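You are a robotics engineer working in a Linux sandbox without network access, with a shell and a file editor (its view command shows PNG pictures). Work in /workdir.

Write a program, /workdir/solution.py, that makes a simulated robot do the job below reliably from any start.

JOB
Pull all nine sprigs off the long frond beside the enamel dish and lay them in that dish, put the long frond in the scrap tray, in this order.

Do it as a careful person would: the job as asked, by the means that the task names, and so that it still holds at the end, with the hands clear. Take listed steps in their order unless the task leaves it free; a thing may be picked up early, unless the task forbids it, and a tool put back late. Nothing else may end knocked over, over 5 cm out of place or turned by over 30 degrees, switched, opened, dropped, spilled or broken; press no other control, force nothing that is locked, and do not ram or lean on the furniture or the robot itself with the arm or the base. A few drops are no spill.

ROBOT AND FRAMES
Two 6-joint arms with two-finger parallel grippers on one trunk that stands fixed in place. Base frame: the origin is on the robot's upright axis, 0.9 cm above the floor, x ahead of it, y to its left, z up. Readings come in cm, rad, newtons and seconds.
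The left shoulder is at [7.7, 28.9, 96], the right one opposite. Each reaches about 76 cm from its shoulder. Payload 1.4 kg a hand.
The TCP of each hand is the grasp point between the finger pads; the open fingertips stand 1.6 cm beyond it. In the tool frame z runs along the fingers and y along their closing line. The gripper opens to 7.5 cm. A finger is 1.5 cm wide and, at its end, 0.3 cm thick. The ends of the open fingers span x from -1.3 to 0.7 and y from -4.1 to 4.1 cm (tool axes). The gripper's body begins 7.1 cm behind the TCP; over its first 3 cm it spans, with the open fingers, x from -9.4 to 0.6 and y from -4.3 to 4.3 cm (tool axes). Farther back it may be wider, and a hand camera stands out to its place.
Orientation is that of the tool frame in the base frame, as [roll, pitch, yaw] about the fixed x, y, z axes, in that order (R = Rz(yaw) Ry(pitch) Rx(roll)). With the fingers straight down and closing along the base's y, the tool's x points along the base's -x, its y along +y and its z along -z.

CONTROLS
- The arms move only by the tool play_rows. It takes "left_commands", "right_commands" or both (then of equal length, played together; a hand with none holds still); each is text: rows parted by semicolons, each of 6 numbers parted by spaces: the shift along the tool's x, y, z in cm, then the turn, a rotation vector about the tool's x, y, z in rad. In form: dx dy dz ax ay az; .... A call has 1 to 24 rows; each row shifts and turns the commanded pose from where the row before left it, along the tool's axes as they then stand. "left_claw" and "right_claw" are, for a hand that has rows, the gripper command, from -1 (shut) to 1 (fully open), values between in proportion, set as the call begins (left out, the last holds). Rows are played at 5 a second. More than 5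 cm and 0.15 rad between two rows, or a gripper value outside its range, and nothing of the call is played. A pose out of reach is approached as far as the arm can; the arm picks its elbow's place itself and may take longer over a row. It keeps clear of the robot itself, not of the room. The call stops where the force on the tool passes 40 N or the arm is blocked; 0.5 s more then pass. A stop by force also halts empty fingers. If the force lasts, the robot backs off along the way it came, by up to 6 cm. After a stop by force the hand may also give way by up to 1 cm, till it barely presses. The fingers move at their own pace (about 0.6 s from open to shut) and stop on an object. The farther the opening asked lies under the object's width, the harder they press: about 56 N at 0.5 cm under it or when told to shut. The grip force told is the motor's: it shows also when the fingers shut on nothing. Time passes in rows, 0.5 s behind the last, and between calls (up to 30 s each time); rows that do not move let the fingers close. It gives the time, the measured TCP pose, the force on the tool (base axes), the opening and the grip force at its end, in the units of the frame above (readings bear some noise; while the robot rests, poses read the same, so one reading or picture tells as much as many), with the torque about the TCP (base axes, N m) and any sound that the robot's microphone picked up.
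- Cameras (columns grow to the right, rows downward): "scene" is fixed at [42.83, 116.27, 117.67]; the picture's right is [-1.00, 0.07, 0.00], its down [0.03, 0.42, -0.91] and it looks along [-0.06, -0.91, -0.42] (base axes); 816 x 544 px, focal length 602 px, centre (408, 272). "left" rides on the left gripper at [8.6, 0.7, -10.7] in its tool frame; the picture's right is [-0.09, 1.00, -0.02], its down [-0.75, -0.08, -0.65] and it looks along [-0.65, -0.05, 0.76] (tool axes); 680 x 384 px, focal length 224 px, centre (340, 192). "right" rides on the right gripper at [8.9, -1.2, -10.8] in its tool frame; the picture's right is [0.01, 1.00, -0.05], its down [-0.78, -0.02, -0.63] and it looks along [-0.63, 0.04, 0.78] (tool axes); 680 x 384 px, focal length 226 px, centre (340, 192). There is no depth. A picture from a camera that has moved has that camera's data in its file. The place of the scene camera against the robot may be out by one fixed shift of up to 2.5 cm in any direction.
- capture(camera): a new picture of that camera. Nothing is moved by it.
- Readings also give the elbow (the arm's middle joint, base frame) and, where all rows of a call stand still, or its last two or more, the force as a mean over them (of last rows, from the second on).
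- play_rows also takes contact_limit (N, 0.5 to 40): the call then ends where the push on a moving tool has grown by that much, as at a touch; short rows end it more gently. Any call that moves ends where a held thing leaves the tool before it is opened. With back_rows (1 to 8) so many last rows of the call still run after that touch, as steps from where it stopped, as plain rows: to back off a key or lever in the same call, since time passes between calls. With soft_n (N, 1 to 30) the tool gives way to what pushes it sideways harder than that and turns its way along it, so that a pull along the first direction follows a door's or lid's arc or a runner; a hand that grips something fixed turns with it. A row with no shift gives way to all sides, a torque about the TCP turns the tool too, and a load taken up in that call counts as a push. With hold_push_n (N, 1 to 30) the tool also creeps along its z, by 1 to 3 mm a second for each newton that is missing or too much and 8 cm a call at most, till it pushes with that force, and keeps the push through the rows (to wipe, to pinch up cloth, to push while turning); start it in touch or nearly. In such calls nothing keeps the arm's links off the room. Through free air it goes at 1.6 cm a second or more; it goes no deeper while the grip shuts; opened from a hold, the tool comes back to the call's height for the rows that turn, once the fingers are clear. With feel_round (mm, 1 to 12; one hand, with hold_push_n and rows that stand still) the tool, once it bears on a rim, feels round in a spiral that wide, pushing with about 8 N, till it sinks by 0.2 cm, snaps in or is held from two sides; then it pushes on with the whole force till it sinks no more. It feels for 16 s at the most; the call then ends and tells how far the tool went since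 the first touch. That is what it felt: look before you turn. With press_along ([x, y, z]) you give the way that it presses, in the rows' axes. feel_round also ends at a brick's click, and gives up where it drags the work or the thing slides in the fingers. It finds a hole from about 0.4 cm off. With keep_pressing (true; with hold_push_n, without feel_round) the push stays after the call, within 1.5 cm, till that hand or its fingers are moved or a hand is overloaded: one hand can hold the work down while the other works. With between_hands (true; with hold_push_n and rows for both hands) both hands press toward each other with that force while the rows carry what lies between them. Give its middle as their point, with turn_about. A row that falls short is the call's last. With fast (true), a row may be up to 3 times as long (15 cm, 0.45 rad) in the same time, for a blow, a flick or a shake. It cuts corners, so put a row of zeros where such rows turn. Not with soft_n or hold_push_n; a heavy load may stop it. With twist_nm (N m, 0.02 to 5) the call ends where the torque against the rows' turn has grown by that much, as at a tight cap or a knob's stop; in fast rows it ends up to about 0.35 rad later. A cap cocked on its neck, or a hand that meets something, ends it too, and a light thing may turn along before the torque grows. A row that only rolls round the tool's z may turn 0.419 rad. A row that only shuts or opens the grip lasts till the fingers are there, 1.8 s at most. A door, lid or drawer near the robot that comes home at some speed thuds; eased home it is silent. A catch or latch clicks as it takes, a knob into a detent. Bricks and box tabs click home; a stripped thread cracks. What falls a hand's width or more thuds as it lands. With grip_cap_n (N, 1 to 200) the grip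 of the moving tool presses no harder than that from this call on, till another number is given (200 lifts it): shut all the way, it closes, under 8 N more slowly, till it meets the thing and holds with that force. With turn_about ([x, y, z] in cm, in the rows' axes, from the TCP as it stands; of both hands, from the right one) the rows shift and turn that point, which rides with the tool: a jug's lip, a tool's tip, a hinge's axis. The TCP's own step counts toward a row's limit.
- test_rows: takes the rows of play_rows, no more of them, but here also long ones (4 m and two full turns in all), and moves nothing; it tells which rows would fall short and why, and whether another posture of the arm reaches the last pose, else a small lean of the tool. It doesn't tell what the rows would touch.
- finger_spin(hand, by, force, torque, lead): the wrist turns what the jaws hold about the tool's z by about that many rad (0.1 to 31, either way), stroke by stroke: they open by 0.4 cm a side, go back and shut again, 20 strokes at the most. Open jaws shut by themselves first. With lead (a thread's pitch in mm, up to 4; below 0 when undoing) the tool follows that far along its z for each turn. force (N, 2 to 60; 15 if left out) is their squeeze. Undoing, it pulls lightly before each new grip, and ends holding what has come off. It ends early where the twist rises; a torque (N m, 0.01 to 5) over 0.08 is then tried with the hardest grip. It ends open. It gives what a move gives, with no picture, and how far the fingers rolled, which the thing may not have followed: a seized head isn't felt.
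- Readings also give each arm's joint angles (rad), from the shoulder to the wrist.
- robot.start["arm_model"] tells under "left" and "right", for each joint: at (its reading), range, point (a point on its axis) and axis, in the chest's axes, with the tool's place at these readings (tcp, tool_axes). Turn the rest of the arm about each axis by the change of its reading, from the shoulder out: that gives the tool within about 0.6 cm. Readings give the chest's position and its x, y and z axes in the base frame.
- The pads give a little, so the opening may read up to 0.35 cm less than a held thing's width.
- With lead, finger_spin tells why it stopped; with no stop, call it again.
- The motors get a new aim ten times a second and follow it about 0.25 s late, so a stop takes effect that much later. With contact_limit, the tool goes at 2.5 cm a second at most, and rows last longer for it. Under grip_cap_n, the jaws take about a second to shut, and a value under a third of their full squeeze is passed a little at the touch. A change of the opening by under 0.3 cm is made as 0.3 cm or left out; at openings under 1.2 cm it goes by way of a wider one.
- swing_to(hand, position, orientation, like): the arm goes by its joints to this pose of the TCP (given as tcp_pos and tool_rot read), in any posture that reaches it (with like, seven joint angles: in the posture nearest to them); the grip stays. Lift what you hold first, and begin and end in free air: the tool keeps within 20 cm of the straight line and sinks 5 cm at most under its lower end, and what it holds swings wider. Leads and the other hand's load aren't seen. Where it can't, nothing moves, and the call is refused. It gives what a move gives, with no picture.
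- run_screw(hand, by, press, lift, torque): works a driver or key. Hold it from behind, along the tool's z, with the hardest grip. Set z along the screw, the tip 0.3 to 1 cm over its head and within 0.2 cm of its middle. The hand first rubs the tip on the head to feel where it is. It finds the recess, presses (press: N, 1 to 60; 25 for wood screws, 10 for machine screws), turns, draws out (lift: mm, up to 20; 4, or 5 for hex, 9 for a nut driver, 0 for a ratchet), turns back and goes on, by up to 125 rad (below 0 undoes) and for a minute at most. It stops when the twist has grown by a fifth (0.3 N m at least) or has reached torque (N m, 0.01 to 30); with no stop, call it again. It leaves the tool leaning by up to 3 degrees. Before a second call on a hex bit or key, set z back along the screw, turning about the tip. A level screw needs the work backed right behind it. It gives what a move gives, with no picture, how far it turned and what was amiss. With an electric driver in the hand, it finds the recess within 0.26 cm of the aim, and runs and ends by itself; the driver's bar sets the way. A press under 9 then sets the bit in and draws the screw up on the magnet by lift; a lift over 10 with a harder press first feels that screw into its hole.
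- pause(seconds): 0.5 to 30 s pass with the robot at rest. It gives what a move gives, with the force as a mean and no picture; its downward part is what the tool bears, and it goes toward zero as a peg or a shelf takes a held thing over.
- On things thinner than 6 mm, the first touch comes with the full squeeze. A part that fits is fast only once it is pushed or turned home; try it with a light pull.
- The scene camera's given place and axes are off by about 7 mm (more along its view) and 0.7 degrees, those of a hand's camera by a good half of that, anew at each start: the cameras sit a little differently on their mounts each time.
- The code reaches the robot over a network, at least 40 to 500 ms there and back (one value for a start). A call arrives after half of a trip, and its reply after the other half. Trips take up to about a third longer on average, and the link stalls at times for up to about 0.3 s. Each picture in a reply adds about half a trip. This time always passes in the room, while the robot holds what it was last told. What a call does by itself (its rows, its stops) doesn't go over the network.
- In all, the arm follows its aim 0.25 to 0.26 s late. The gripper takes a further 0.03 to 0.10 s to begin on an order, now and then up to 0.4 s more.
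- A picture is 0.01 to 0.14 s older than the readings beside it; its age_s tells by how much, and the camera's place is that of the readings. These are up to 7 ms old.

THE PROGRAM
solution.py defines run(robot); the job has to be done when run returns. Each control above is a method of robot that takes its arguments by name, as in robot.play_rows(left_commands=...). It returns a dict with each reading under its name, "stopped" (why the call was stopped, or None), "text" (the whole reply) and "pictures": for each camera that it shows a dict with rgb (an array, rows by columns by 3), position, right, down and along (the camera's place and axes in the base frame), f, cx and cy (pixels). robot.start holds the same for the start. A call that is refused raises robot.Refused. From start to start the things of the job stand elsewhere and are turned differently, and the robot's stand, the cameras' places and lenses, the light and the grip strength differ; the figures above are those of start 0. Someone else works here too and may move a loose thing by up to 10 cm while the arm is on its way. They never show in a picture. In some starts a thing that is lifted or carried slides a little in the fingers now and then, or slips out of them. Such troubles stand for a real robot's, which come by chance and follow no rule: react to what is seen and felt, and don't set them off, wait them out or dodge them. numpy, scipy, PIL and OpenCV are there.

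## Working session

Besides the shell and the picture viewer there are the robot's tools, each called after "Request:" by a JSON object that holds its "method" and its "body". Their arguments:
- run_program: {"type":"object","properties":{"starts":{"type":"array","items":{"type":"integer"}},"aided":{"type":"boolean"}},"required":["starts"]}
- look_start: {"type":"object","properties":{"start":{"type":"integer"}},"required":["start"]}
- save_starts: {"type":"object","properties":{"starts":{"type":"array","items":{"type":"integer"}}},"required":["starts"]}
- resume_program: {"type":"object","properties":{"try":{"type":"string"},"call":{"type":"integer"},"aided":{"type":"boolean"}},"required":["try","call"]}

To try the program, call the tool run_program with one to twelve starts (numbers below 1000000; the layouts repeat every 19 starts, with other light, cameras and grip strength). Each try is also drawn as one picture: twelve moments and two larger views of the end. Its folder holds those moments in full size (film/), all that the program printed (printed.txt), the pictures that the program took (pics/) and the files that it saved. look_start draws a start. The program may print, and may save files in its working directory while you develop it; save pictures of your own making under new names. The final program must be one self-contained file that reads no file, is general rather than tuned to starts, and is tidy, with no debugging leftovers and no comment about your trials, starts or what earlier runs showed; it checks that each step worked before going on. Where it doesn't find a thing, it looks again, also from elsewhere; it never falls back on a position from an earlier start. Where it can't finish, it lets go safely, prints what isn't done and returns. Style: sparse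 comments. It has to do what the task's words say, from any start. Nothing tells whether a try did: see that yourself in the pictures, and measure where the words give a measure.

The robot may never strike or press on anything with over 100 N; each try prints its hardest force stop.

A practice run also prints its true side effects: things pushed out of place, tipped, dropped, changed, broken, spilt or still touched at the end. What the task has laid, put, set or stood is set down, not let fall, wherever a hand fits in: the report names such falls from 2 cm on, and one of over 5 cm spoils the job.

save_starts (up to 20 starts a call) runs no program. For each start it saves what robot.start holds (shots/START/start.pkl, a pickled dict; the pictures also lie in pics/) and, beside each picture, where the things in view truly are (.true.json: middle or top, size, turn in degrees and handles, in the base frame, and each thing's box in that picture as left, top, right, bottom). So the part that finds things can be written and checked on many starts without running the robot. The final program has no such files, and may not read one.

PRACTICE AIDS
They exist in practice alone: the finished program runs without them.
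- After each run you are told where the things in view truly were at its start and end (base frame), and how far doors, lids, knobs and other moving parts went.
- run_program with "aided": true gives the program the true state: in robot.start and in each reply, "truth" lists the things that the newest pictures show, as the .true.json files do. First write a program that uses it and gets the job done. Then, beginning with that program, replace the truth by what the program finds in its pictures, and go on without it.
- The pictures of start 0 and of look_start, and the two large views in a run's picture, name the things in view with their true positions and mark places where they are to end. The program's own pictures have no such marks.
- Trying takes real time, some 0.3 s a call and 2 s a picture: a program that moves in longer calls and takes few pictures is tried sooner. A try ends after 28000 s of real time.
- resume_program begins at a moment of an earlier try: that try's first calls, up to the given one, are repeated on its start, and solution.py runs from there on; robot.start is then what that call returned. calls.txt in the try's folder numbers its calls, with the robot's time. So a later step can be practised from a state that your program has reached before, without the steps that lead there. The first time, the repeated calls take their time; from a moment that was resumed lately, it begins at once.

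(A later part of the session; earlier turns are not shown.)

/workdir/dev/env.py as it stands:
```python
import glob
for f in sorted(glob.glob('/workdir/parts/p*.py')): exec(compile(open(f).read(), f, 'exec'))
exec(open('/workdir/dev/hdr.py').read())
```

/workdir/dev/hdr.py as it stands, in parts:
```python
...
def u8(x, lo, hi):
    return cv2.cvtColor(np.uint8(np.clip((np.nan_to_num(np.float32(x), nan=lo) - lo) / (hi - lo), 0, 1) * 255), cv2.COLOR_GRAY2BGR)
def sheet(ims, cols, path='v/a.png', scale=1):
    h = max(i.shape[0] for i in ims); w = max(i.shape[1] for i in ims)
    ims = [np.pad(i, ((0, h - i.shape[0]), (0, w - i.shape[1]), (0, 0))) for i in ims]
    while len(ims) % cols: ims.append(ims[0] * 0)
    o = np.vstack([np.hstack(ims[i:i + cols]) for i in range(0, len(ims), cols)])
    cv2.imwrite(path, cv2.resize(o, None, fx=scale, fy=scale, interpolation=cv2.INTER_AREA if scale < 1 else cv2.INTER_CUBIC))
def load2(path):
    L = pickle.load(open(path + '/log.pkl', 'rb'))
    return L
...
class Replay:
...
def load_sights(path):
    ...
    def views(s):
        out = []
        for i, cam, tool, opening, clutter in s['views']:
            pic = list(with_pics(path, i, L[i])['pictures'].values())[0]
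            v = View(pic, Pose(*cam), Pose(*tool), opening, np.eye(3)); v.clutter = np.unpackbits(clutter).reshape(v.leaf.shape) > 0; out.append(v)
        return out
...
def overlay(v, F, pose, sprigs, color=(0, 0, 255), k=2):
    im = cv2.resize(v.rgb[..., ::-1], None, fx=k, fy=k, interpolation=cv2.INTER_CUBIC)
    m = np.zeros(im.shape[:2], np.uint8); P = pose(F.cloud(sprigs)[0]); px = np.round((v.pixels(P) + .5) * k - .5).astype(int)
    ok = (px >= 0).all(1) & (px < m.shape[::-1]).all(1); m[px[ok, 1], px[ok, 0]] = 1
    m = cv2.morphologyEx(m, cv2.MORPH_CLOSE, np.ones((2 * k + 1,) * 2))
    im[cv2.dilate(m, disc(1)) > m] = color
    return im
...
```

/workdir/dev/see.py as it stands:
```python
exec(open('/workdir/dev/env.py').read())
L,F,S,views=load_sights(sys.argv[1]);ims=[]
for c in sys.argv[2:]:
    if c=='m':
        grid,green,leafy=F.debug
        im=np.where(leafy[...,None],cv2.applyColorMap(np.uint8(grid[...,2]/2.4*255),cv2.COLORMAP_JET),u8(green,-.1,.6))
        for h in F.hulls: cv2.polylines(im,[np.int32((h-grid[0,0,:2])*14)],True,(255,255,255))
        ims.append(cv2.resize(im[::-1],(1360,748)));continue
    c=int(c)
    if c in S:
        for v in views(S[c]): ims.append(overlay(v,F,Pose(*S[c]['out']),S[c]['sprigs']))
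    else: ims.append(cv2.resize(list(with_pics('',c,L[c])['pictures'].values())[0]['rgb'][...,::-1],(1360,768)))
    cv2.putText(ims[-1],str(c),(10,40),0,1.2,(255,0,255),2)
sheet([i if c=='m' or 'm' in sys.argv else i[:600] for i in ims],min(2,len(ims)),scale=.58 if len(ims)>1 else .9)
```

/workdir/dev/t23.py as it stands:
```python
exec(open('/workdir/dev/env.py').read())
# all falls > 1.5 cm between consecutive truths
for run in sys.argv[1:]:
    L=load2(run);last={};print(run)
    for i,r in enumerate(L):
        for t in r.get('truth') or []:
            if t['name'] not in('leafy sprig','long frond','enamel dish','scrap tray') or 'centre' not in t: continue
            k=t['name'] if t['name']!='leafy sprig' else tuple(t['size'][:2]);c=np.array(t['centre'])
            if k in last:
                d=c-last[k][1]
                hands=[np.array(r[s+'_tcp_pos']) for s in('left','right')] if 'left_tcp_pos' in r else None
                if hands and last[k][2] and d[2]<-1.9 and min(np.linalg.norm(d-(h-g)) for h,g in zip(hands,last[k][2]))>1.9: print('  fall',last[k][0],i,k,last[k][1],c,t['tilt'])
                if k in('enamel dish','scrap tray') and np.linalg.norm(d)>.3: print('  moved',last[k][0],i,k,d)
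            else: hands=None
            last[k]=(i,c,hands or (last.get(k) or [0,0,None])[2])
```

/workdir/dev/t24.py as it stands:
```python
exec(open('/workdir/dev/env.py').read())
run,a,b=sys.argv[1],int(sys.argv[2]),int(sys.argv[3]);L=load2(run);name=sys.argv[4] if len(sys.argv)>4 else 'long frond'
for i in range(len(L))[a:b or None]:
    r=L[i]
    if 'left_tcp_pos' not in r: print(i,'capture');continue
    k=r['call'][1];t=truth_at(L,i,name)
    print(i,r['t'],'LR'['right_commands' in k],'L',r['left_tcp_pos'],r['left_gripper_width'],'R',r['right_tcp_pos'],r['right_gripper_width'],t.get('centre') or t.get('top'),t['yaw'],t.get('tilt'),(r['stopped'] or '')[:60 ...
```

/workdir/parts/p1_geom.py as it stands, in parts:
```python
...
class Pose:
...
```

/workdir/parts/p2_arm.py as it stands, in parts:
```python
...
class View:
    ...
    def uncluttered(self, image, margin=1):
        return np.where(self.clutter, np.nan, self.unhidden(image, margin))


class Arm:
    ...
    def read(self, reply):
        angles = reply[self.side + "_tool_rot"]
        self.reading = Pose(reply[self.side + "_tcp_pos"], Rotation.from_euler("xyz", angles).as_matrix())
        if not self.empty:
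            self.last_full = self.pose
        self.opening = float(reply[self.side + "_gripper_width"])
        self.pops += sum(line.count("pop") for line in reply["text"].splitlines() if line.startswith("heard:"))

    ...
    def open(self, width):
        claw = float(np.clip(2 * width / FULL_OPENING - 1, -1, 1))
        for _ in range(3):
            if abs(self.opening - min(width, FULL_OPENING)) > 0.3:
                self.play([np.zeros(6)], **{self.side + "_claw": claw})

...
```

```bash
cd /workdir; cat runs/030_*/notes.txt | grep HEARD | sed 's/.*heard://' | sort | uniq -c; python3 - <<'E'
exec(open('/workdir/dev/env.py').read())
L=load2('runs/030_start112');print(set(k for r in L for t in r.get('truth') or [] for k in t))
E
python3 dev/t23.py runs/030_*; awk -F'[][ ]' '$2>=218 && $2<=232 || $2>=276 && $2<=300 || $2>=410' runs/030_start112/notes.txt | grep -v line_up | cut -c1-170
```

```text
     44  pop
      1  pop, pop
      1  pop, thud
      2  thud
{'tilt', 'centre', 'size', 'name', 'yaw', 'top', 'foot_top_z'}
runs/030_start101
  fall 201 202 (5.1, 8.1) [34.4  8.9 79.5] [33.8  9.  75.4] 0
  moved 321 322 enamel dish [-0.3 -0.1  0. ]
  fall 328 329 (5.5, 8.4) [ 37.6 -28.7  79.8] [39.3  1.1 77.6] 6
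  fall 328 329 long frond [ 41.1 -20.4  79.5] [39.5 10.1 77.6] 6
  moved 331 332 enamel dish [0.4 2.4 0. ]
  fall 331 332 (5.5, 8.4) [38.9  1.8 77.5] [36.1  4.4 75. ] 0
  moved 342 343 enamel dish [-1.5 -1.2  0. ]
  fall 342 343 (6.1, 8.1) [46.8  9.1 78. ] [59.8 10.4 76. ] 180
  fall 354 355 long frond [ 38.9 -19.2  82.5] [40.8  5.9 78.2] 55
  moved 331 355 scrap tray [-0.1  1.8  0. ]
  fall 372 373 long frond [ 42.  -37.3  94.2] [ 39.1 -10.6  87.7] 54
  fall 399 400 long frond [ 36.1 -36.5  94.1] [ 35.7 -37.2  74.4] 179
runs/030_start109
  fall 86 87 (6.6, 4.5) [39.7 24.5 78.1] [39.7 24.5 76.1] 0
  fall 199 200 (5.7, 6.4) [45.4  9.5 86.4] [45.1  9.7 76.1] 0
runs/030_start110
  fall 122 123 (4.4, 6.5) [40.6  4.4 81.4] [40.4  4.3 76.8] 0
  fall 172 173 (5.4, 6.6) [43.1 16.4 78.8] [43.1 16.4 76.8] 0
  fall 187 188 (5.1, 8.1) [36.9 11.1 80.9] [37.9 11.3 76.8] 0
  moved 277 278 enamel dish [-8.4 17.   0. ]
  moved 278 279 enamel dish [-0.4  0.5  0. ]
  fall 296 297 (5.6, 7.2) [44.3 20.  80.3] [33.8 39.6 78.1] 40
  moved 192 297 scrap tray [-7.4 15.9  0. ]
  moved 310 311 enamel dish [-0.2  2.1  0. ]
  moved 319 320 enamel dish [-0.1  0.8  0. ]
  moved 328 329 enamel dish [-0.2  0.8  0. ]
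  fall 347 348 (6.1, 8.1) [49.  -9.  79.2] [49.2 -9.  76.4] 0
  fall 347 348 (5.5, 8.4) [ 40.5 -11.7  78.6] [ 40.7 -11.8  76.4] 0
  fall 347 348 long frond [42.9 -3.  78. ] [43.  -3.  75.8] 0
runs/030_start112
  fall 129 130 (4.4, 6.5) [39.9  3.9 80.1] [37.8 18.5 77.1] 5
  fall 226 227 (5.4, 6.6) [34.2 16.  79.1] [34.3 16.  76.8] 0
  fall 248 249 (5.1, 8.1) [34.4  2.5 80.2] [34.5  3.1 78. ] 24
  fall 275 276 (5.6, 7.2) [41.3  4.7 80.5] [41.8  7.9 76.8] 0
  fall 409 410 (6.1, 8.1) [41.9  5.4 80.4] [43.3  5.5 78.4] 18
  fall 456 457 long frond [ 33.9 -20.6  79.3] [ 33.8 -20.5  75.8] 0
runs/030_start113
  fall 400 401 (5.5, 8.4) [56.7  6.5 78. ] [57.1  6.1 76.1] 6
runs/030_start99
  fall 94 95 (6.6, 4.5) [47.2  1.3 80.2] [47.8  6.9 75.8] 0
  fall 121 122 (5.6, 5.4) [47.5 -6.1 80.2] [47.8 -5.1 75.8] 0
  fall 368 369 (5.5, 8.4) [ 50.5 -42.2  77.7] [ 50.5 -42.1  75.4] 0
  fall 368 369 (5.6, 7.2) [ 59.4 -34.8  79. ] [ 59.4 -34.6  75.4] 0
  fall 368 369 (5.1, 8.1) [ 51.1 -34.7  79.4] [ 51.1 -34.4  75.4] 0
  fall 368 369 (5.4, 6.6) [ 59.4 -27.1  80.8] [ 59.4 -26.8  75.4] 0
  fall 368 369 long frond [ 55.4 -34.7  78.6] [ 55.4 -34.6  74.8] 0
[220 309s]      HEARD play_rows heard: pop
[220 309s]    width 3.91 3.89 pull [ 0. -0.  2.]
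[222 313s] == lay
[222 313s]   LAY [3.55 4.87 0.72] -56.91 -0.97
[226 319s]      SHORT left [0.07 0.05 1.9 ] 0.83
[226 319s]    release [ 0.07 -0.01  0.73] 3.87
[228 321s] == pluck
[230 323s]     sight 0.96 x [ 0.16 -0.66  0.1 ] [ 0.3 -1.7  0.6] ERR [ 0.99 -0.19  0.68] yaw 1.5 truetilt 2 tilt [ 0.9 -0.3]
[230 323s] plan 3 5.96
[230 323s] MEET left [3] cost 3.0 at [-9.    4.5   3.84] 102.72 tips [16.99  4.05 -0.76] -135.0 [-0.64  0.  ] w 4.76 6.67
[276 390s]      SHORT stopped in row 7 (left hand): the held thing left the tool; the commanded pose is now the measured one
[276 390s] SETBACK the left arm stopped: stopped in row 7 (left hand): the held thing left the tool; the commanded pose is now the measured one
[276 390s] == lay
[276 390s]   LAY [ 0.13 -0.98  0.92] -49.27 -0.85
[279 392s] SETBACK a sprig slipped out of the hand
[281 395s] == pluck
[283 397s]     sight 0.95 x [ 0.17 -1.54  0.92] [-1.3 -0.3 -0.3] ERR [ 1.05 -0.53  0.66] yaw 2.6 truetilt 2 tilt [ 0.3 -1.2]
[283 397s] plan 1 None
[283 397s] MEET left [1] cost 0.3 at [-24.     6.     4.32] 114.72 tips [20.57  0.   -0.59] -180.0 [-0.3  0. ] w 0.6 2.4
[287 402s]     sight 0.84 x [-0.38 -0.83 -0.01] [-0.   2.3 -0. ] ERR [2.21 0.01 0.14] yaw 2.8 truetilt 0 tilt [-2.1  0.3]
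[289 407s]     sight 0.44 x [-4.05 -0.3  -0.  ] [-0.  0.  4.] ERR [ 3.21 -3.82  0.32] yaw 6.8 truetilt 0 tilt [-1.9  0.5]
[289 407s] SETBACK the frond isn't where it was expected
[289 407s] == pluck
[293 412s]     sight 0.95 x [0.47 0.46 0.28] [-0.2 -1.  -0.1] ERR [ 1.47 -0.44  0.65] yaw 1.9 truetilt 3 tilt [0.9 0.3]
[293 412s] plan 1 None
[293 412s] MEET left [1] cost 0.3 at [-22.5    4.5    4.56] 102.72 tips [20.57  0.   -0.59] -180.0 [-0.3  0. ] w 0.6 2.4
[297 417s]     sight 0.86 x [ 0.2  -0.34 -0.01] [ 0.   1.3 -0. ] ERR [1.85 0.17 0.26] yaw 1.9 truetilt 2 tilt [-1.1  0.3]
[299 421s]     sight 0.47 x [-1.07 -0.4  -0.  ] [0.  0.  3.8] ERR [ 1.52 -0.89  0.25] yaw 5.7 truetilt 2 tilt [-1.2  0.4]
[299 421s] SETBACK the frond isn't where it was expected
[299 421s] == pluck
[410 561s]      HEARD play_rows heard: pop
[410 561s]      SHORT stopped in row 4 (left hand): the held thing left the tool; the commanded pose is now the measured one
[411 564s]      SHORT stopped in row 6 (left hand): the held thing left the tool; the commanded pose is now the measured one
[411 564s] SETBACK the left arm stopped: stopped in row 6 (left hand): the held thing left the tool; the commanded pose is now the measured one
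[412 565s] == lay
[412 565s] SETBACK a sprig slipped out of the hand
[414 567s] == gather
[421 576s]     sight 0.74 x [-0.   -0.27 -0.  ] [-0.  -0.   0.6] ERR [ 2.17 -1.22 -0.84] yaw 2.9 truetilt 4 tilt [-0.1 -0.1]
[421 576s]    strays? 0.0 0.0 False
[421 576s]    strays? 0.0 0.0 False
[421 576s]    strays? 0.0 0.0 False
[421 576s] == take_stem_over
[421 576s] MEET left [] cost 0.0 at [-22.5    3.     4.01] 102.72 tips [16.5   0.   -0.59] -180.0 [-0.3  0. ] w 0.6 2.4
[425 581s]     sight 0.92 x [-1.77 -0.96 -0.  ] [ 0.  0. -0.] ERR [ 3.84 -2.02 -0.88] yaw 3.0 truetilt 4 tilt [0.1 0.2]
[427 586s]     sight 0.88 x [-4.64 -3.43  0.  ] [-0.  -0.   5.1] ERR [ 7.13 -5.74 -0.89] yaw 8.2 truetilt 4 tilt [-0.   0.2]
[432 595s]     sight 0.12 x [-0.   0.1 -0. ] [ 0.   0.  -0.4] ERR [ 7.1  -5.8  -0.89] yaw 7.7 truetilt 4 tilt [-0.   0.2]
[432 595s] SETBACK the frond isn't where it was expected
[433 597s] == take_stem_over
[433 597s] MEET left [] cost 0.3 at [-22.5    6.     4.01] 120.72 tips [19.5   0.   -0.59] -180.0 [-0.3  0. ] w 0.6 2.4
[437 602s]     sight 0.51 x [-0.35  2.72 -0.01] [ 0.  -0.6  0. ] ERR [ 6.12 -5.84 -0.72] yaw 7.9 truetilt 4 tilt [0.7 0.3]
[437 602s] SETBACK the frond isn't where it was expected
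[437 602s] == take_stem_over
[437 602s] MEET left [] cost 0.3 at [-22.5    6.     4.01] 120.72 tips [19.5   0.   -0.59] -180.0 [-0.3  0. ] w 0.6 2.4
[439 603s]     sight 0.5 x [-0.43  2.73 -0.01] [ 0.  -0.5  0. ] ERR [ 6.14 -5.84 -0.7 ] yaw 8.0 truetilt 4 tilt [0.6 0.2]
[439 603s] SETBACK the frond isn't where it was expected
[439 603s] == take_stem_over
[439 603s] MEET left [] cost 0.3 at [-22.5    6.     4.01] 120.72 tips [19.5   0.   -0.59] -180.0 [-0.3  0. ] w 0.6 2.4
[441 604s]     sight 0.5 x [-0.49  2.73 -0.01] [ 0.  -0.5  0. ] ERR [ 6.17 -5.9  -0.7 ] yaw 8.0 truetilt 4 tilt [0.6 0.2]
[441 604s] SETBACK the frond isn't where it was expected
[441 604s] == take_stem_over
[441 604s] MEET left [] cost 0.3 at [-22.5    6.     4.01] 120.72 tips [19.5   0.   -0.59] -180.0 [-0.3  0. ] w 0.6 2.4
[443 606s]     sight 0.51 x [-0.42  2.82 -0.01] [ 0.  -0.7  0. ] ERR [ 6.07 -5.88 -0.67] yaw 8.0 truetilt 4 tilt [0.8 0.2]
[443 606s] SETBACK the frond isn't where it was expected
[443 606s] == take_stem_over
[443 606s] MEET left [] cost 0.3 at [-22.5    6.     4.01] 120.72 tips [19.5   0.   -0.59] -180.0 [-0.3  0. ] w 0.6 2.4
[445 607s]     sight 0.5 x [-0.54  2.73 -0.01] [ 0.  -0.5  0. ] ERR [ 6.2  -5.94 -0.7 ] yaw 8.0 truetilt 4 tilt [0.6 0.2]
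[445 607s] SETBACK the frond isn't where it was expected
[445 607s] FAILED the frond isn't where it was expected
[456 617s]    touched True 2.34
[459 620s] cpu 83.8
```

```bash
cd /workdir; awk -F'[][ ]' '$2>=192 && $2<=281' runs/030_start110/notes.txt | cut -c1-165; python3 dev/t24.py runs/030_start110 266 280 | grep -v capture | cut -c1-130
```

```text
[192 349s] == pluck
[194 352s]     sight 0.85 x [0.13 0.77 0.13] [1.7 0.  0.1] ERR [-0.85 -2.12 -0.1 ] yaw -2.0 truetilt 1 tilt [-0.3  0.7]
[194 352s] plan 2 13.21
[194 352s] MEET left [2] cost 0.0 at [-22.5    3.     4.01] 112.02 tips [25.21  0.   -0.59] -180.0 [-0.3  0. ] w 0.6 2.4
[197 357s]     sight 0.96 x [ 3.31 -0.34  0.  ] [ 0. -0.  0.] ERR [-1.27  1.35  0.01] yaw -1.9 truetilt 1 tilt [-0.1  0.2]
[199 362s]     sight 0.98 x [-2.01  0.48  0.  ] [ 0.  -0.  -0.8] ERR [-0.68 -0.61 -0.01] yaw -2.7 truetilt 1 tilt [-0.2  0. ]
[202 367s]     sight 0.97 x [-0.   -0.34  0.  ] [ 0.  -0.   0.1] ERR [-0.4  -0.51 -0.01] yaw -2.5 truetilt 1 tilt [-0.2  0. ]
[202 367s]    line_up 3.6 [ 0.08 -0.26 -0.02] [-0.2  0.1  0.2]
[207 373s]     sight 0.98 x [-0.  -0.2  0. ] [ 0.  -0.   0.2] ERR [-0.25 -0.46 -0.01] yaw -2.3 truetilt 1 tilt [-0.2  0. ]
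[207 373s]    line_up 0.0 [ 0.07 -0.13  0.04] [-0.2 -0.1  0.1]
[210 379s]    width 0.45
[214 386s] == take_butt_back
[214 386s] MEET right [2] cost 0.0 at [-39.    -1.5    6.44] 94.02 tips [2.1  0.   0.18] -180.0 [0.75 0.  ] w 0.6 2.4
[222 396s]     sight 0.96 x [ 0.25  1.2  -0.61] [2.1 0.7 2.2] ERR [-0.96 -0.06 -0.67] yaw -0.6 truetilt 2 tilt [-0.3  1.9]
[222 396s]    line_up 3.6 [ 0.16  0.24 -0.87] [-3.   0.  -0.5]
[227 402s]     sight 0.97 x [ 0.02  0.09 -0.12] [0.5 0.5 0.5] ERR [-0.98 -0.03 -0.7 ] yaw -0.1 truetilt 2 tilt [-0.9  2.5]
[227 402s]    line_up 0.0 [-0.21 -0.15  0.08] [-1.1  0.4 -0.5]
[229 407s]    width 0.49
[233 414s] == pluck
[238 422s]     sight 0.86 x [-1.75  0.62  0.64] [-3.1 -1.  -1.8] ERR [-1.46 -1.77  0.18] yaw -0.9 truetilt 3 tilt [ 0.7 -3.4]
[238 422s] plan 2 3.81
[238 422s] MEET left [2] cost 3.16 at [-9.   -4.5   3.75] 94.02 tips [16.94 -4.04 -0.85] -82.5 [-0.52  0.  ] w 5.42 6.86
[244 435s]     sight 0.74 x [ 1.18  0.64 -0.17] [-1.3 -0.5 -1.8] ERR [-1.   -0.24  0.62] yaw -3.1 truetilt 2 tilt [ 0.3 -1.7]
[244 435s]    line_up 3.6 [-0.29 -1.29 -0.17] [-0.5  1.2 -1.9]
[247 439s]     sight 0.7 x [0.17 1.   0.07] [ 0.1 -0.7 -1.6] ERR [-1.63 -0.08  0.83] yaw -4.7 truetilt 2 tilt [ 1.  -1.6]
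[247 439s]    line_up 3.6 [-0.22 -0.03  0.68] [-0.5  0.4 -1.7]
[254 447s]     sight 0.68 x [0.45 0.75 0.14] [-1.7  0.  -0.6] ERR [-2.27  0.39  0.9 ] yaw -5.3 truetilt 2 tilt [ 1.  -3.3]
[254 447s]    line_up 0.0 [-0.23 -0.41  0.61] [-0.5  1.8 -0.8]
[258 452s]     sight 0.69 x [-0.05  0.57  0.07] [-1.  -0.3 -0.4] ERR [-2.7   0.38  0.93] yaw -5.6 truetilt 2 tilt [ 1.5 -4.3]
[258 452s]    line_up 0.0 [-0.08  0.02  0.43] [-0.2  1.8 -0.3]
[262 457s]     sight 0.72 x [0.15 0.39 0.13] [ 0.2 -0.3  0.3] ERR [-3.18  0.5   1.11] yaw -5.2 truetilt 2 tilt [ 1.7 -4.1]
[262 457s]    line_up 0.0 [-0.14 -0.13  0.43] [0.2 0.4 0.2]
[266 462s]     sight 0.72 x [0.07 0.1  0.12] [-0.2  0.   0.2] ERR [-3.34  0.55  1.2 ] yaw -5.0 truetilt 2 tilt [ 1.7 -4.3]
[266 462s]    line_up 0.0 [-0.13 -0.2   0.1 ] [0.1 0.1 0.3]
[270 466s]     sight 0.72 x [ 0.11 -0.    0.07] [-0.1  0.1  0.3] ERR [-3.53  0.68  1.34] yaw -4.5 truetilt 2 tilt [ 1.5 -4.5]
[270 466s]    line_up 0.0 [-0.19 -0.29  0.09] [ 0.6 -0.4  0.5]
[270 466s] SETBACK the left hand didn't come into line
[271 469s] == pluck
[276 477s]     sight 0.82 x [-0.59 -1.28  0.34] [ 6.1 -0.   0.3] ERR [-2.33 -0.2   1.78] yaw -4.6 truetilt 5 tilt [0.1 5.5]
[276 477s] plan 2 4.44
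[276 477s] MEET left [2] cost 3.01 at [-9.   -3.    3.71] 94.02 tips [16.9  -3.77 -0.89] -82.5 [-0.39  0.  ] w 5.42 6.86
267 464.0 L L [42.24, 6.53, 81.92] 6.87 R [42.92, -9.4, 80.8] 0.43 [42.2, 5.8, 80.2] 95.0 2 
268 465.1 L L [42.13, 6.62, 82.0] 6.87 R [42.91, -9.38, 80.8] 0.43 [42.2, 5.8, 80.2] 95.0 2 
269 466.2 L L [42.1, 6.62, 81.96] 6.87 R [42.88, -9.36, 80.83] 0.43 [42.2, 5.8, 80.1] 95.0 2 
271 469.4 L L [41.47, 7.0, 89.43] 6.87 R [42.88, -9.37, 80.8] 0.43 [42.1, 5.8, 80.1] 95.0 2 
272 473.3 R L [41.44, 6.91, 89.38] 6.87 R [46.79, -43.12, 80.45] 0.43 [50.8, -27.5, 79.9] 79.0 5 
273 474.4 R L [41.44, 6.91, 89.38] 6.87 R [46.05, -42.69, 79.64] 0.43 [50.0, -27.0, 79.2] 79.0 5 
274 475.5 R L [41.44, 6.91, 89.38] 6.87 R [46.54, -43.02, 80.32] 0.43 [50.5, -27.4, 79.8] 79.0 5 
275 477.4 L L [31.87, 0.15, 98.93] 6.87 R [46.54, -43.02, 80.33] 0.43 [50.5, -27.4, 79.8] 79.0 5 
277 483.2 L L [43.46, 4.78, 87.47] 6.87 R [46.54, -43.02, 80.32] 0.43 [50.5, -27.4, 79.8] 79.0 5 
278 486.9 R L [43.44, 4.77, 87.5] 6.87 R [44.95, -11.26, 79.85] 0.43 [43.8, 3.8, 78.5] 97.0 4 
279 488.0 R L [43.44, 4.77, 87.49] 6.87 R [44.16, -10.84, 79.72] 0.43 [43.0, 4.2, 78.3] 97.0 4 
```

```bash
cd /workdir; awk -F'[][ ]' '$2>=238 && $2<=305' runs/030_start101/notes.txt | cut -c1-165; python3 dev/t24.py runs/030_start101 296 307 | grep -v capture | cut -c1-130; echo;  awk -F'[][ ]' '$2>=326 && $2<=353' runs/030_start109/notes.txt | cut -c1-165; python3 dev/see.py runs/030_start112 287 289 425 427
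```

```text
[238 408s]     sight 0.89 x [ 0.1  -0.13 -0.14] [-1.2 -1.   0.3] ERR [-0.19 -1.93  0.33] yaw 0.4 truetilt 3 tilt [ 1.6 -1.2]
[238 408s] plan 1 None
[238 408s] MEET left [1] cost 0.3 at [-28.5    1.5    4.01] 96.86 tips [20.64  0.   -0.59] -180.0 [-0.3  0. ] w 0.6 2.4
[245 420s]     sight 0.97 x [ 0.33 -1.74  0.  ] [0.  1.5 0. ] ERR [ 1.56 -1.18  0.04] yaw -0.2 truetilt 1 tilt [-1.3  0.3]
[247 425s]     sight 0.4 x [-5.13 -4.89 -0.  ] [ 0.   0.  11.3] ERR [ 4.3  -5.79  0.11] yaw 11.3 truetilt 1 tilt [-1.2  0.6]
[247 425s] SETBACK the frond isn't where it was expected
[247 425s] == pluck
[250 431s]     sight 0.88 x [-0.4   1.16  0.02] [-0.6 -1.3  0.7] ERR [ 0.21 -1.93  0.33] yaw 0.7 truetilt 3 tilt [ 1.9 -0.5]
[250 431s] plan 1 None
[250 431s] MEET left [1] cost 0.3 at [-28.5    1.5    4.01] 96.86 tips [20.64  0.   -0.59] -180.0 [-0.3  0. ] w 0.6 2.4
[253 436s]     sight 0.97 x [ 0.12 -1.14  0.  ] [-0.   0.7  0. ] ERR [ 1.3  -1.38  0.26] yaw 1.1 truetilt 2 tilt [0.1 0.9]
[255 441s]     sight 0.97 x [-0.17  2.04 -0.  ] [ 0.   0.  -0.7] ERR [-0.59 -1.82  0.27] yaw 0.4 truetilt 2 tilt [0.1 1. ]
[257 445s]     sight 0.97 x [ 0.   0.5 -0. ] [-0.   0.   0.2] ERR [-1.09 -1.88  0.28] yaw 0.5 truetilt 2 tilt [0.1 1. ]
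[257 445s]    line_up 3.6 [ 0.08  0.65 -0.26] [-0.6 -0.   0.4]
[259 447s]     sight 0.98 x [ 0.   -0.01 -0.  ] [-0.   0.  -0.1] ERR [-1.08 -1.87  0.28] yaw 0.4 truetilt 2 tilt [0.1 1. ]
[259 447s]    line_up 3.6 [-0.06  0.03  0.15] [-0.4 -0.   0.4]
[263 452s]     sight 0.96 x [-0.  -0.1  0. ] [ 0.  -0.   0.1] ERR [-1.01 -1.86  0.28] yaw 0.6 truetilt 2 tilt [0.1 1. ]
[263 452s]    line_up 0.0 [ 0.06 -0.05  0.02] [-0.5 -0.1  0.4]
[266 458s]    width 0.44
[270 465s] == take_butt_back
[270 465s] MEET right [1] cost 0.0 at [-39.     4.5    6.12] 78.86 tips [2.1  0.   0.18] -180.0 [0.75 0.  ] w 0.6 2.4
[276 472s]     sight 0.96 x [ 1.26  0.05 -0.26] [ 1.  -1.  -0.6] ERR [-0.43 -0.21 -0.29] yaw 0.5 truetilt 2 tilt [1.5 1.2]
[276 472s]    line_up 3.6 [-0.37  0.24 -1.56] [ 0.1 -0.6 -0.7]
[278 475s]     sight 0.96 x [ 0.09 -0.03  0.02] [-0.1 -0.5 -0. ] ERR [-0.39 -0.14 -0.28] yaw 0.4 truetilt 2 tilt [2.  1.1]
[278 475s]    line_up 3.6 [ 0.22 -0.05 -0.59] [ 0.2 -0.1  0.3]
[283 480s]     sight 0.96 x [-0.1  -0.06  0.04] [-0.  -0.6 -0.1] ERR [-0.35 -0.26 -0.28] yaw 0.3 truetilt 2 tilt [2.5 1.1]
[283 480s]    line_up 0.0 [ 0.13  0.05 -0.04] [ 0.5 -0.4  0.5]
[285 486s]    width 0.49
[289 492s] == pluck
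[292 498s]     sight 0.88 x [-1.36 -0.28  0.8 ] [-0.5 -0.8  0.9] ERR [-0.24 -1.83  0.76] yaw 0.7 truetilt 1 tilt [ 1.  -0.5]
[292 498s] plan 1 10.95
[292 498s] MEET left [1] cost 2.29 at [-12.     7.5    3.73] 126.86 tips [ 8.31  3.22 -0.87] 81.42 [-0.24  0.15] w 5.07 7.47
[298 514s]     sight 0.9 x [-0.12  1.32  0.03] [ 0.1  1.5 -1.2] ERR [-0.2  -1.76  0.82] yaw -0.2 truetilt 2 tilt [-1.   0.1]
[298 514s]    line_up 3.6 [ 1.04 -0.11 -0.56] [ 1.   0.4 -1. ]
[304 523s]      SHORT left [ 0.1  -0.04  1.61] 0.27
[305 523s]     sight 0.93 x [ 0.1   0.26 -0.19] [-0.2  0.7 -0.1] ERR [-0.45 -1.82  0.47] yaw -0.3 truetilt 2 tilt [-1.7 -0.1]
[305 523s]    line_up 0.0 [ 0.18  0.19 -0.65] [ 0.5  0.1 -0.1]
296 512.8 R L [29.45, 4.78, 85.66] 7.43 R [35.27, 1.35, 79.52] 0.44 [26.3, 13.9, 78.2] 126.0 2 
297 514.3 L L [29.37, 4.6, 83.4] 7.43 R [35.2, 1.44, 79.55] 0.44 [26.3, 13.9, 78.2] 126.0 2 
299 516.9 L L [28.37, 4.22, 82.73] 7.43 R [35.2, 1.44, 79.55] 0.44 [26.3, 13.9, 78.2] 126.0 2 
300 517.9 L L [28.52, 4.01, 83.07] 7.43 R [35.2, 1.44, 79.55] 0.44 [26.3, 13.9, 78.2] 126.0 2 
301 519.6 L L [28.6, 4.07, 80.01] 7.43 R [35.2, 1.44, 79.55] 0.44 [26.3, 13.9, 78.2] 126.0 2 
302 520.7 L L [28.48, 3.94, 80.0] 7.43 R [35.2, 1.44, 79.55] 0.44 [26.3, 13.9, 78.2] 126.0 2 
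303 521.8 L L [28.49, 3.97, 79.9] 7.43 R [35.2, 1.44, 79.55] 0.44 [26.3, 13.9, 78.2] 126.0 2 
304 522.8 L L [28.58, 4.02, 79.9] 7.43 R [35.2, 1.44, 79.55] 0.44 [26.3, 13.9, 78.2] 126.0 2 
306 525.4 L L [28.46, 3.93, 79.91] 7.43 R [35.2, 1.44, 79.55] 0.44 [26.3, 13.9, 78.2] 126.0 2 

[329 588s]     sight 0.98 x [-0.    0.02 -0.  ] [-0.  0. -0.] ERR [ 0.91 -2.63  0.64] yaw -4.8 truetilt 3 tilt [ 1.9 -0. ]
[329 588s]    line_up 3.6 [ 0.8  -0.6  -0.33] [-0.2  0.6 -0.3]
[333 593s]     sight 0.98 x [ 0.    0.03 -0.  ] [-0.  0. -0.] ERR [ 0.89 -2.63  0.64] yaw -4.8 truetilt 3 tilt [ 1.9 -0. ]
[333 593s]    line_up 3.6 [ 0.66 -0.52 -0.34] [-0.3  0.4 -0.3]
[338 599s]     sight 0.96 x [-0.    0.13 -0.  ] [-0.   0.  -0.5] ERR [ 0.86 -2.64  0.64] yaw -5.3 truetilt 3 tilt [ 1.9 -0. ]
[338 599s]    line_up 0.0 [ 0.06 -0.03  0.08] [-0.5  0.5 -0.7]
[341 606s]    width 0.52
[345 612s] == take_butt_back
[345 612s] MEET right [0] cost 0.0 at [-31.5    1.5    6.39] 98.11 tips [2.1  0.   0.18] -180.0 [0.75 0.  ] w 0.6 2.4
[353 621s]     sight 0.33 x [0.   0.16 0.  ] [0.  0.  3.7] ERR [ 0.78 -2.67  0.74] yaw -2.0 truetilt 4 tilt [0.6 0.1]
[353 621s]     sight 0.87 x [ 0.    0.43 -0.  ] [-0.   0.   4.8] ERR [ 0.54 -2.71  0.74] yaw -0.8 truetilt 4 tilt [0.6 0.1]
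[353 621s] ATTACHED [0] -> [] [0.09 0.   0.   0.    nan  nan  nan  nan  nan]
[353 621s]    line_up 3.6 [ 0.1  -1.01 -0.1 ] [-3.9 -0.3  3.2]
```

View /workdir/v/a.png

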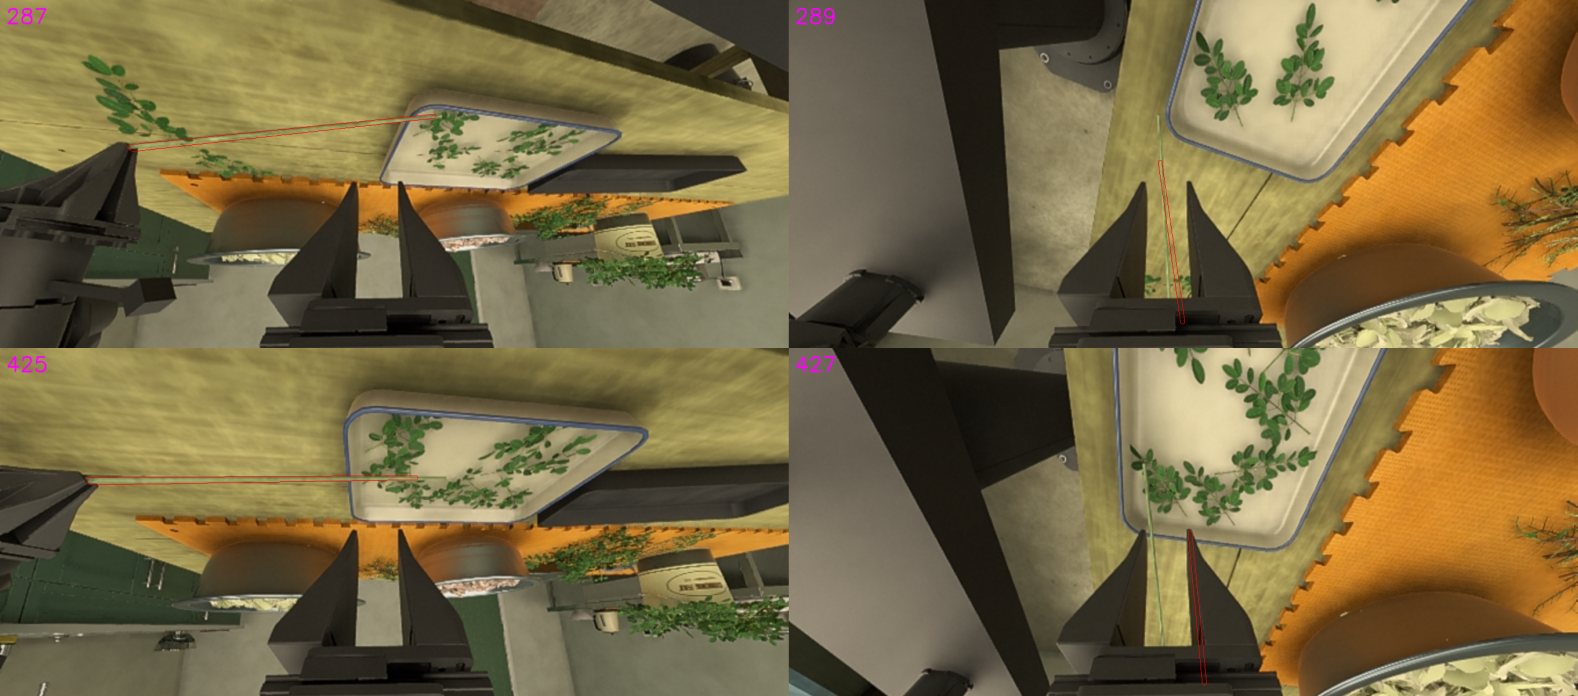

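```bash
cd /workdir; cat > dev/t32.py <<'E'
exec(open('/workdir/dev/env.py').read())
ims=[]
for a in sys.argv[1:]:
    run,c=a.split('/');L,F,S,views=load_sights(glob.glob(f'runs/{run}')[0]);s=S[int(c)];v=views(s)[0]
    ims+=[cv2.resize(overlay(v,F,Pose(*s['pose']),[]),(680,384)),u8(v.green,-.05,.35),u8(v.uncluttered(v.stalk,2),-.2,1)]
sheet([i[:,130:560] for i in ims],3,scale=1.05)
E
python3 dev/t32.py 030_start112/289 030_start112/427 030_start101/247
```

```text
(no output)
```

View /workdir/v/a.png

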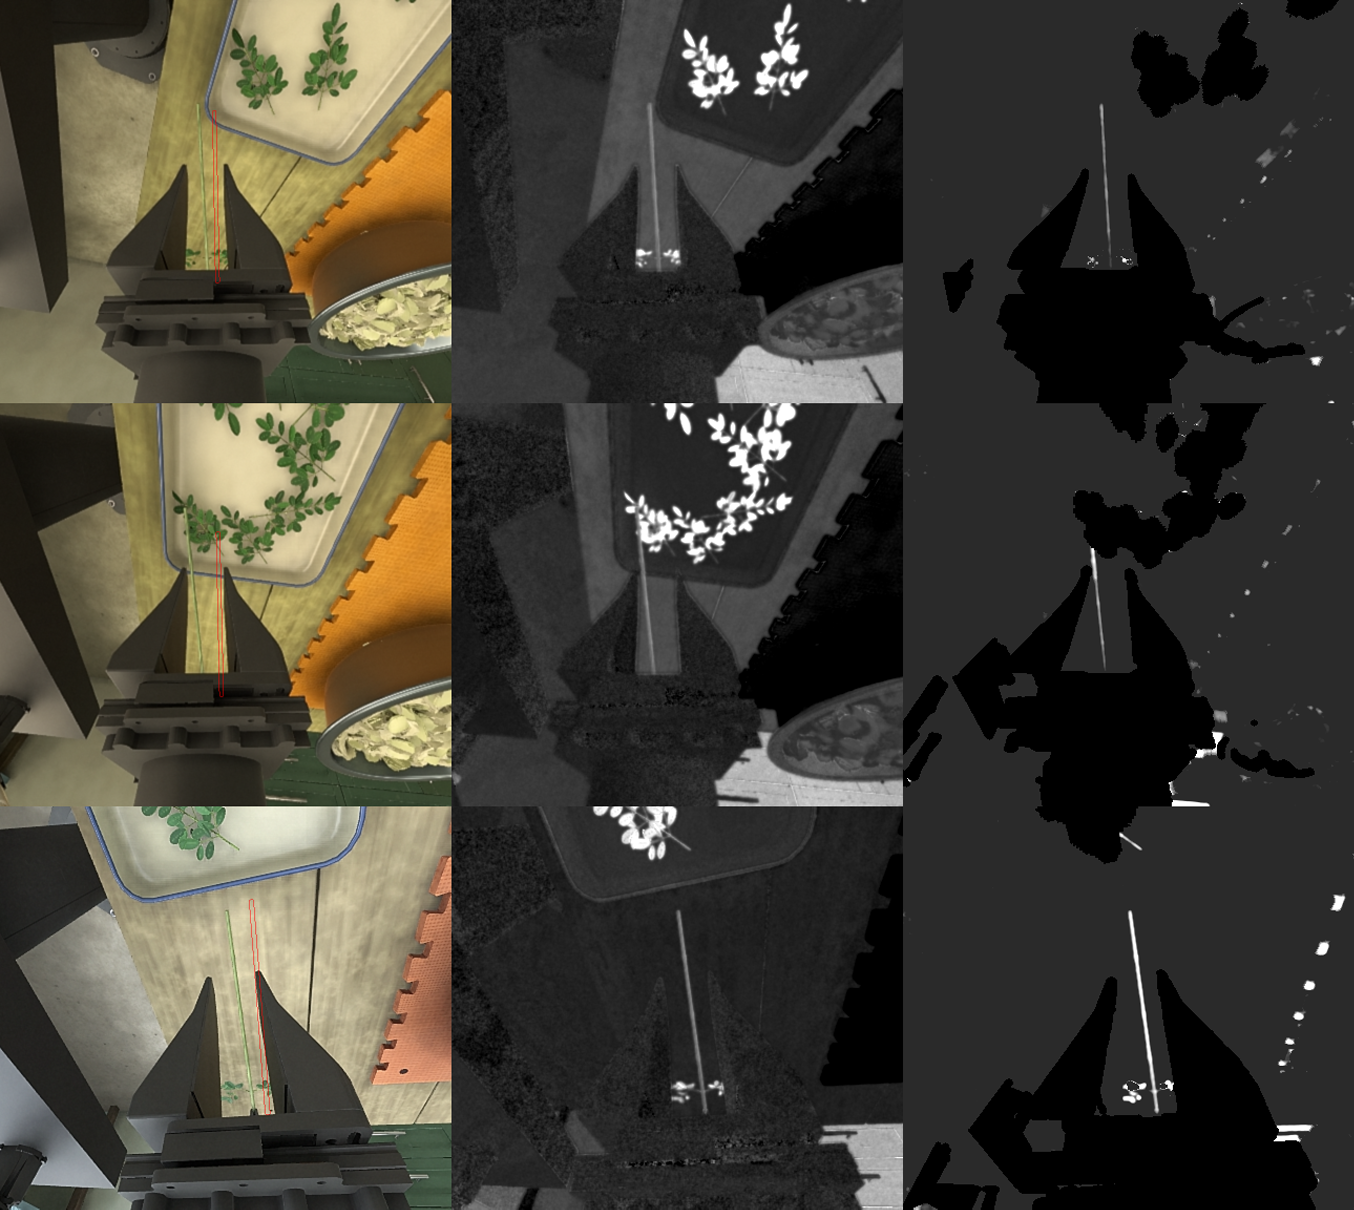

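```bash
cd /workdir; ls runs/030_start101/film; python3 - <<'E'
exec(open('/workdir/dev/env.py').read())
L=load2('runs/030_start101')
for i in list(range(293,305))+list(range(320,330)):
    r=L[i]
    if 'left_tcp_pos' in r: print(i,r['t'],'LR'['right_commands' in r['call'][1]],r['left_tcp_pos'],r['left_contact_force'],r['left_joint angles'],r['right_tcp_pos'],r['right_contact_force'])
E
python3 dev/see.py runs/030_start101 305 326
```

```text
00_0s.png
01_26s.png
02_51s.png
03_105s.png
04_134s.png
05_170s.png
06_213s.png
07_266s.png
08_332s.png
09_465s.png
10_574s.png
11_706s.png
293 505.5 L [29.49, 4.75, 85.69] [0.2, -1.1, -0.6] [0.833, 0.223, 0.0, 2.079, 0.702, 1.34, -1.798] [40.93, -37.96, 80.05] [-0.2, 0.2, 0.6]
294 507.4 L [29.45, 4.78, 85.65] [0.3, -0.9, -0.7] [0.831, 0.223, 0.0, 2.079, 0.702, 1.335, -1.798] [40.93, -37.96, 80.05] [-0.8, 1.3, 0.8]
295 511.6 R [29.45, 4.78, 85.65] [-0.4, -0.2, -0.1] [0.831, 0.223, 0.0, 2.079, 0.702, 1.335, -1.798] [35.31, 1.15, 80.47] [0.9, 0.5, -0.5]
296 512.8 R [29.45, 4.78, 85.66] [0.9, -0.4, -0.7] [0.831, 0.223, 0.0, 2.079, 0.702, 1.335, -1.798] [35.27, 1.35, 79.52] [-1.8, -0.4, -0.2]
297 514.3 L [29.37, 4.6, 83.4] [1.1, -0.3, 0.6] [0.834, 0.274, 0.0, 2.115, 0.62, 1.335, -1.799] [35.2, 1.44, 79.55] [-0.2, -1.5, 0.1]
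299 516.9 L [28.37, 4.22, 82.73] [1.3, -1.1, -0.3] [0.864, 0.267, 0.0, 2.161, 0.567, 1.333, -1.791] [35.2, 1.44, 79.55] [-1.3, -0.8, 0.5]
300 517.9 L [28.52, 4.01, 83.07] [0.9, 0.4, -0.3] [0.864, 0.267, 0.0, 2.143, 0.583, 1.333, -1.791] [35.2, 1.44, 79.55] [-0.5, -0.7, 0.5]
301 519.6 L [28.6, 4.07, 80.01] [-2.2, 1.3, 5.9] [0.862, 0.337, 0.0, 2.204, 0.44, 1.333, -1.789] [35.2, 1.44, 79.55] [-1.1, -0.1, -0.1]
302 520.7 L [28.48, 3.94, 80.0] [-0.5, 1.3, 6.6] [0.867, 0.337, 0.0, 2.204, 0.436, 1.333, -1.784] [35.2, 1.44, 79.55] [-1.1, -0.6, 1.6]
303 521.8 L [28.49, 3.97, 79.9] [-1.5, 2.3, 10.7] [0.866, 0.339, 0.0, 2.206, 0.435, 1.335, -1.782] [35.2, 1.44, 79.55] [-0.1, -0.2, 0.7]
304 522.8 L [28.58, 4.02, 79.9] [-1.3, 0.9, 12.9] [0.864, 0.339, 0.0, 2.206, 0.433, 1.333, -1.782] [35.2, 1.44, 79.55] [-0.1, -0.6, 0.5]
320 541.4 L [28.38, 3.8, 79.93] [0.3, 4.2, 21.8] [0.876, 0.326, 0.0, 2.232, 0.393, 1.34, -1.765] [35.2, 1.44, 79.55] [0.4, -0.2, -0.7]
322 545.0 L [27.12, 4.14, 85.13] [-0.2, -0.1, -0.6] [0.869, 0.197, 0.0, 2.133, 0.674, 1.283, -1.791] [35.2, 1.44, 79.55] [-0.1, -1.5, -0.2]
323 546.1 R [27.1, 4.12, 85.12] [0.7, 0.2, 0.5] [0.869, 0.197, 0.0, 2.135, 0.672, 1.283, -1.791] [35.08, 1.5, 79.17] [-1.8, 0.0, -0.3]
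324 550.4 R [27.1, 4.12, 85.12] [-0.1, -0.1, -0.6] [0.869, 0.197, 0.0, 2.135, 0.672, 1.283, -1.791] [42.75, -36.17, 79.57] [-1.3, 2.0, 0.9]
325 555.5 L [29.96, 1.9, 93.21] [0.4, -0.2, -0.3] [0.777, 0.553, 0.0, 1.316, 1.314, 1.55, 0.733] [42.77, -36.16, 79.59] [-0.2, 0.8, -0.3]
327 559.7 L [35.64, 8.85, 82.07] [0.3, 0.7, -0.6] [0.508, 0.244, 0.0, 2.342, -0.04, 1.417, 0.349] [42.75, -36.2, 79.62] [-1.0, 0.3, 0.6]
328 561.0 L [35.61, 8.84, 82.07] [1.1, 0.2, 0.9] [0.51, 0.244, 0.0, 2.342, -0.038, 1.417, 0.349] [42.74, -36.22, 79.62] [-0.5, 0.1, 0.4]
329 565.8 R [31.35, 19.77, 78.68] [-4.8, 20.5, 3.4] [0.438, 0.248, 0.0, 2.393, 0.251, 1.737, 0.29] [46.3, -2.55, 78.39] [5.8, -22.5, 2.1]
```

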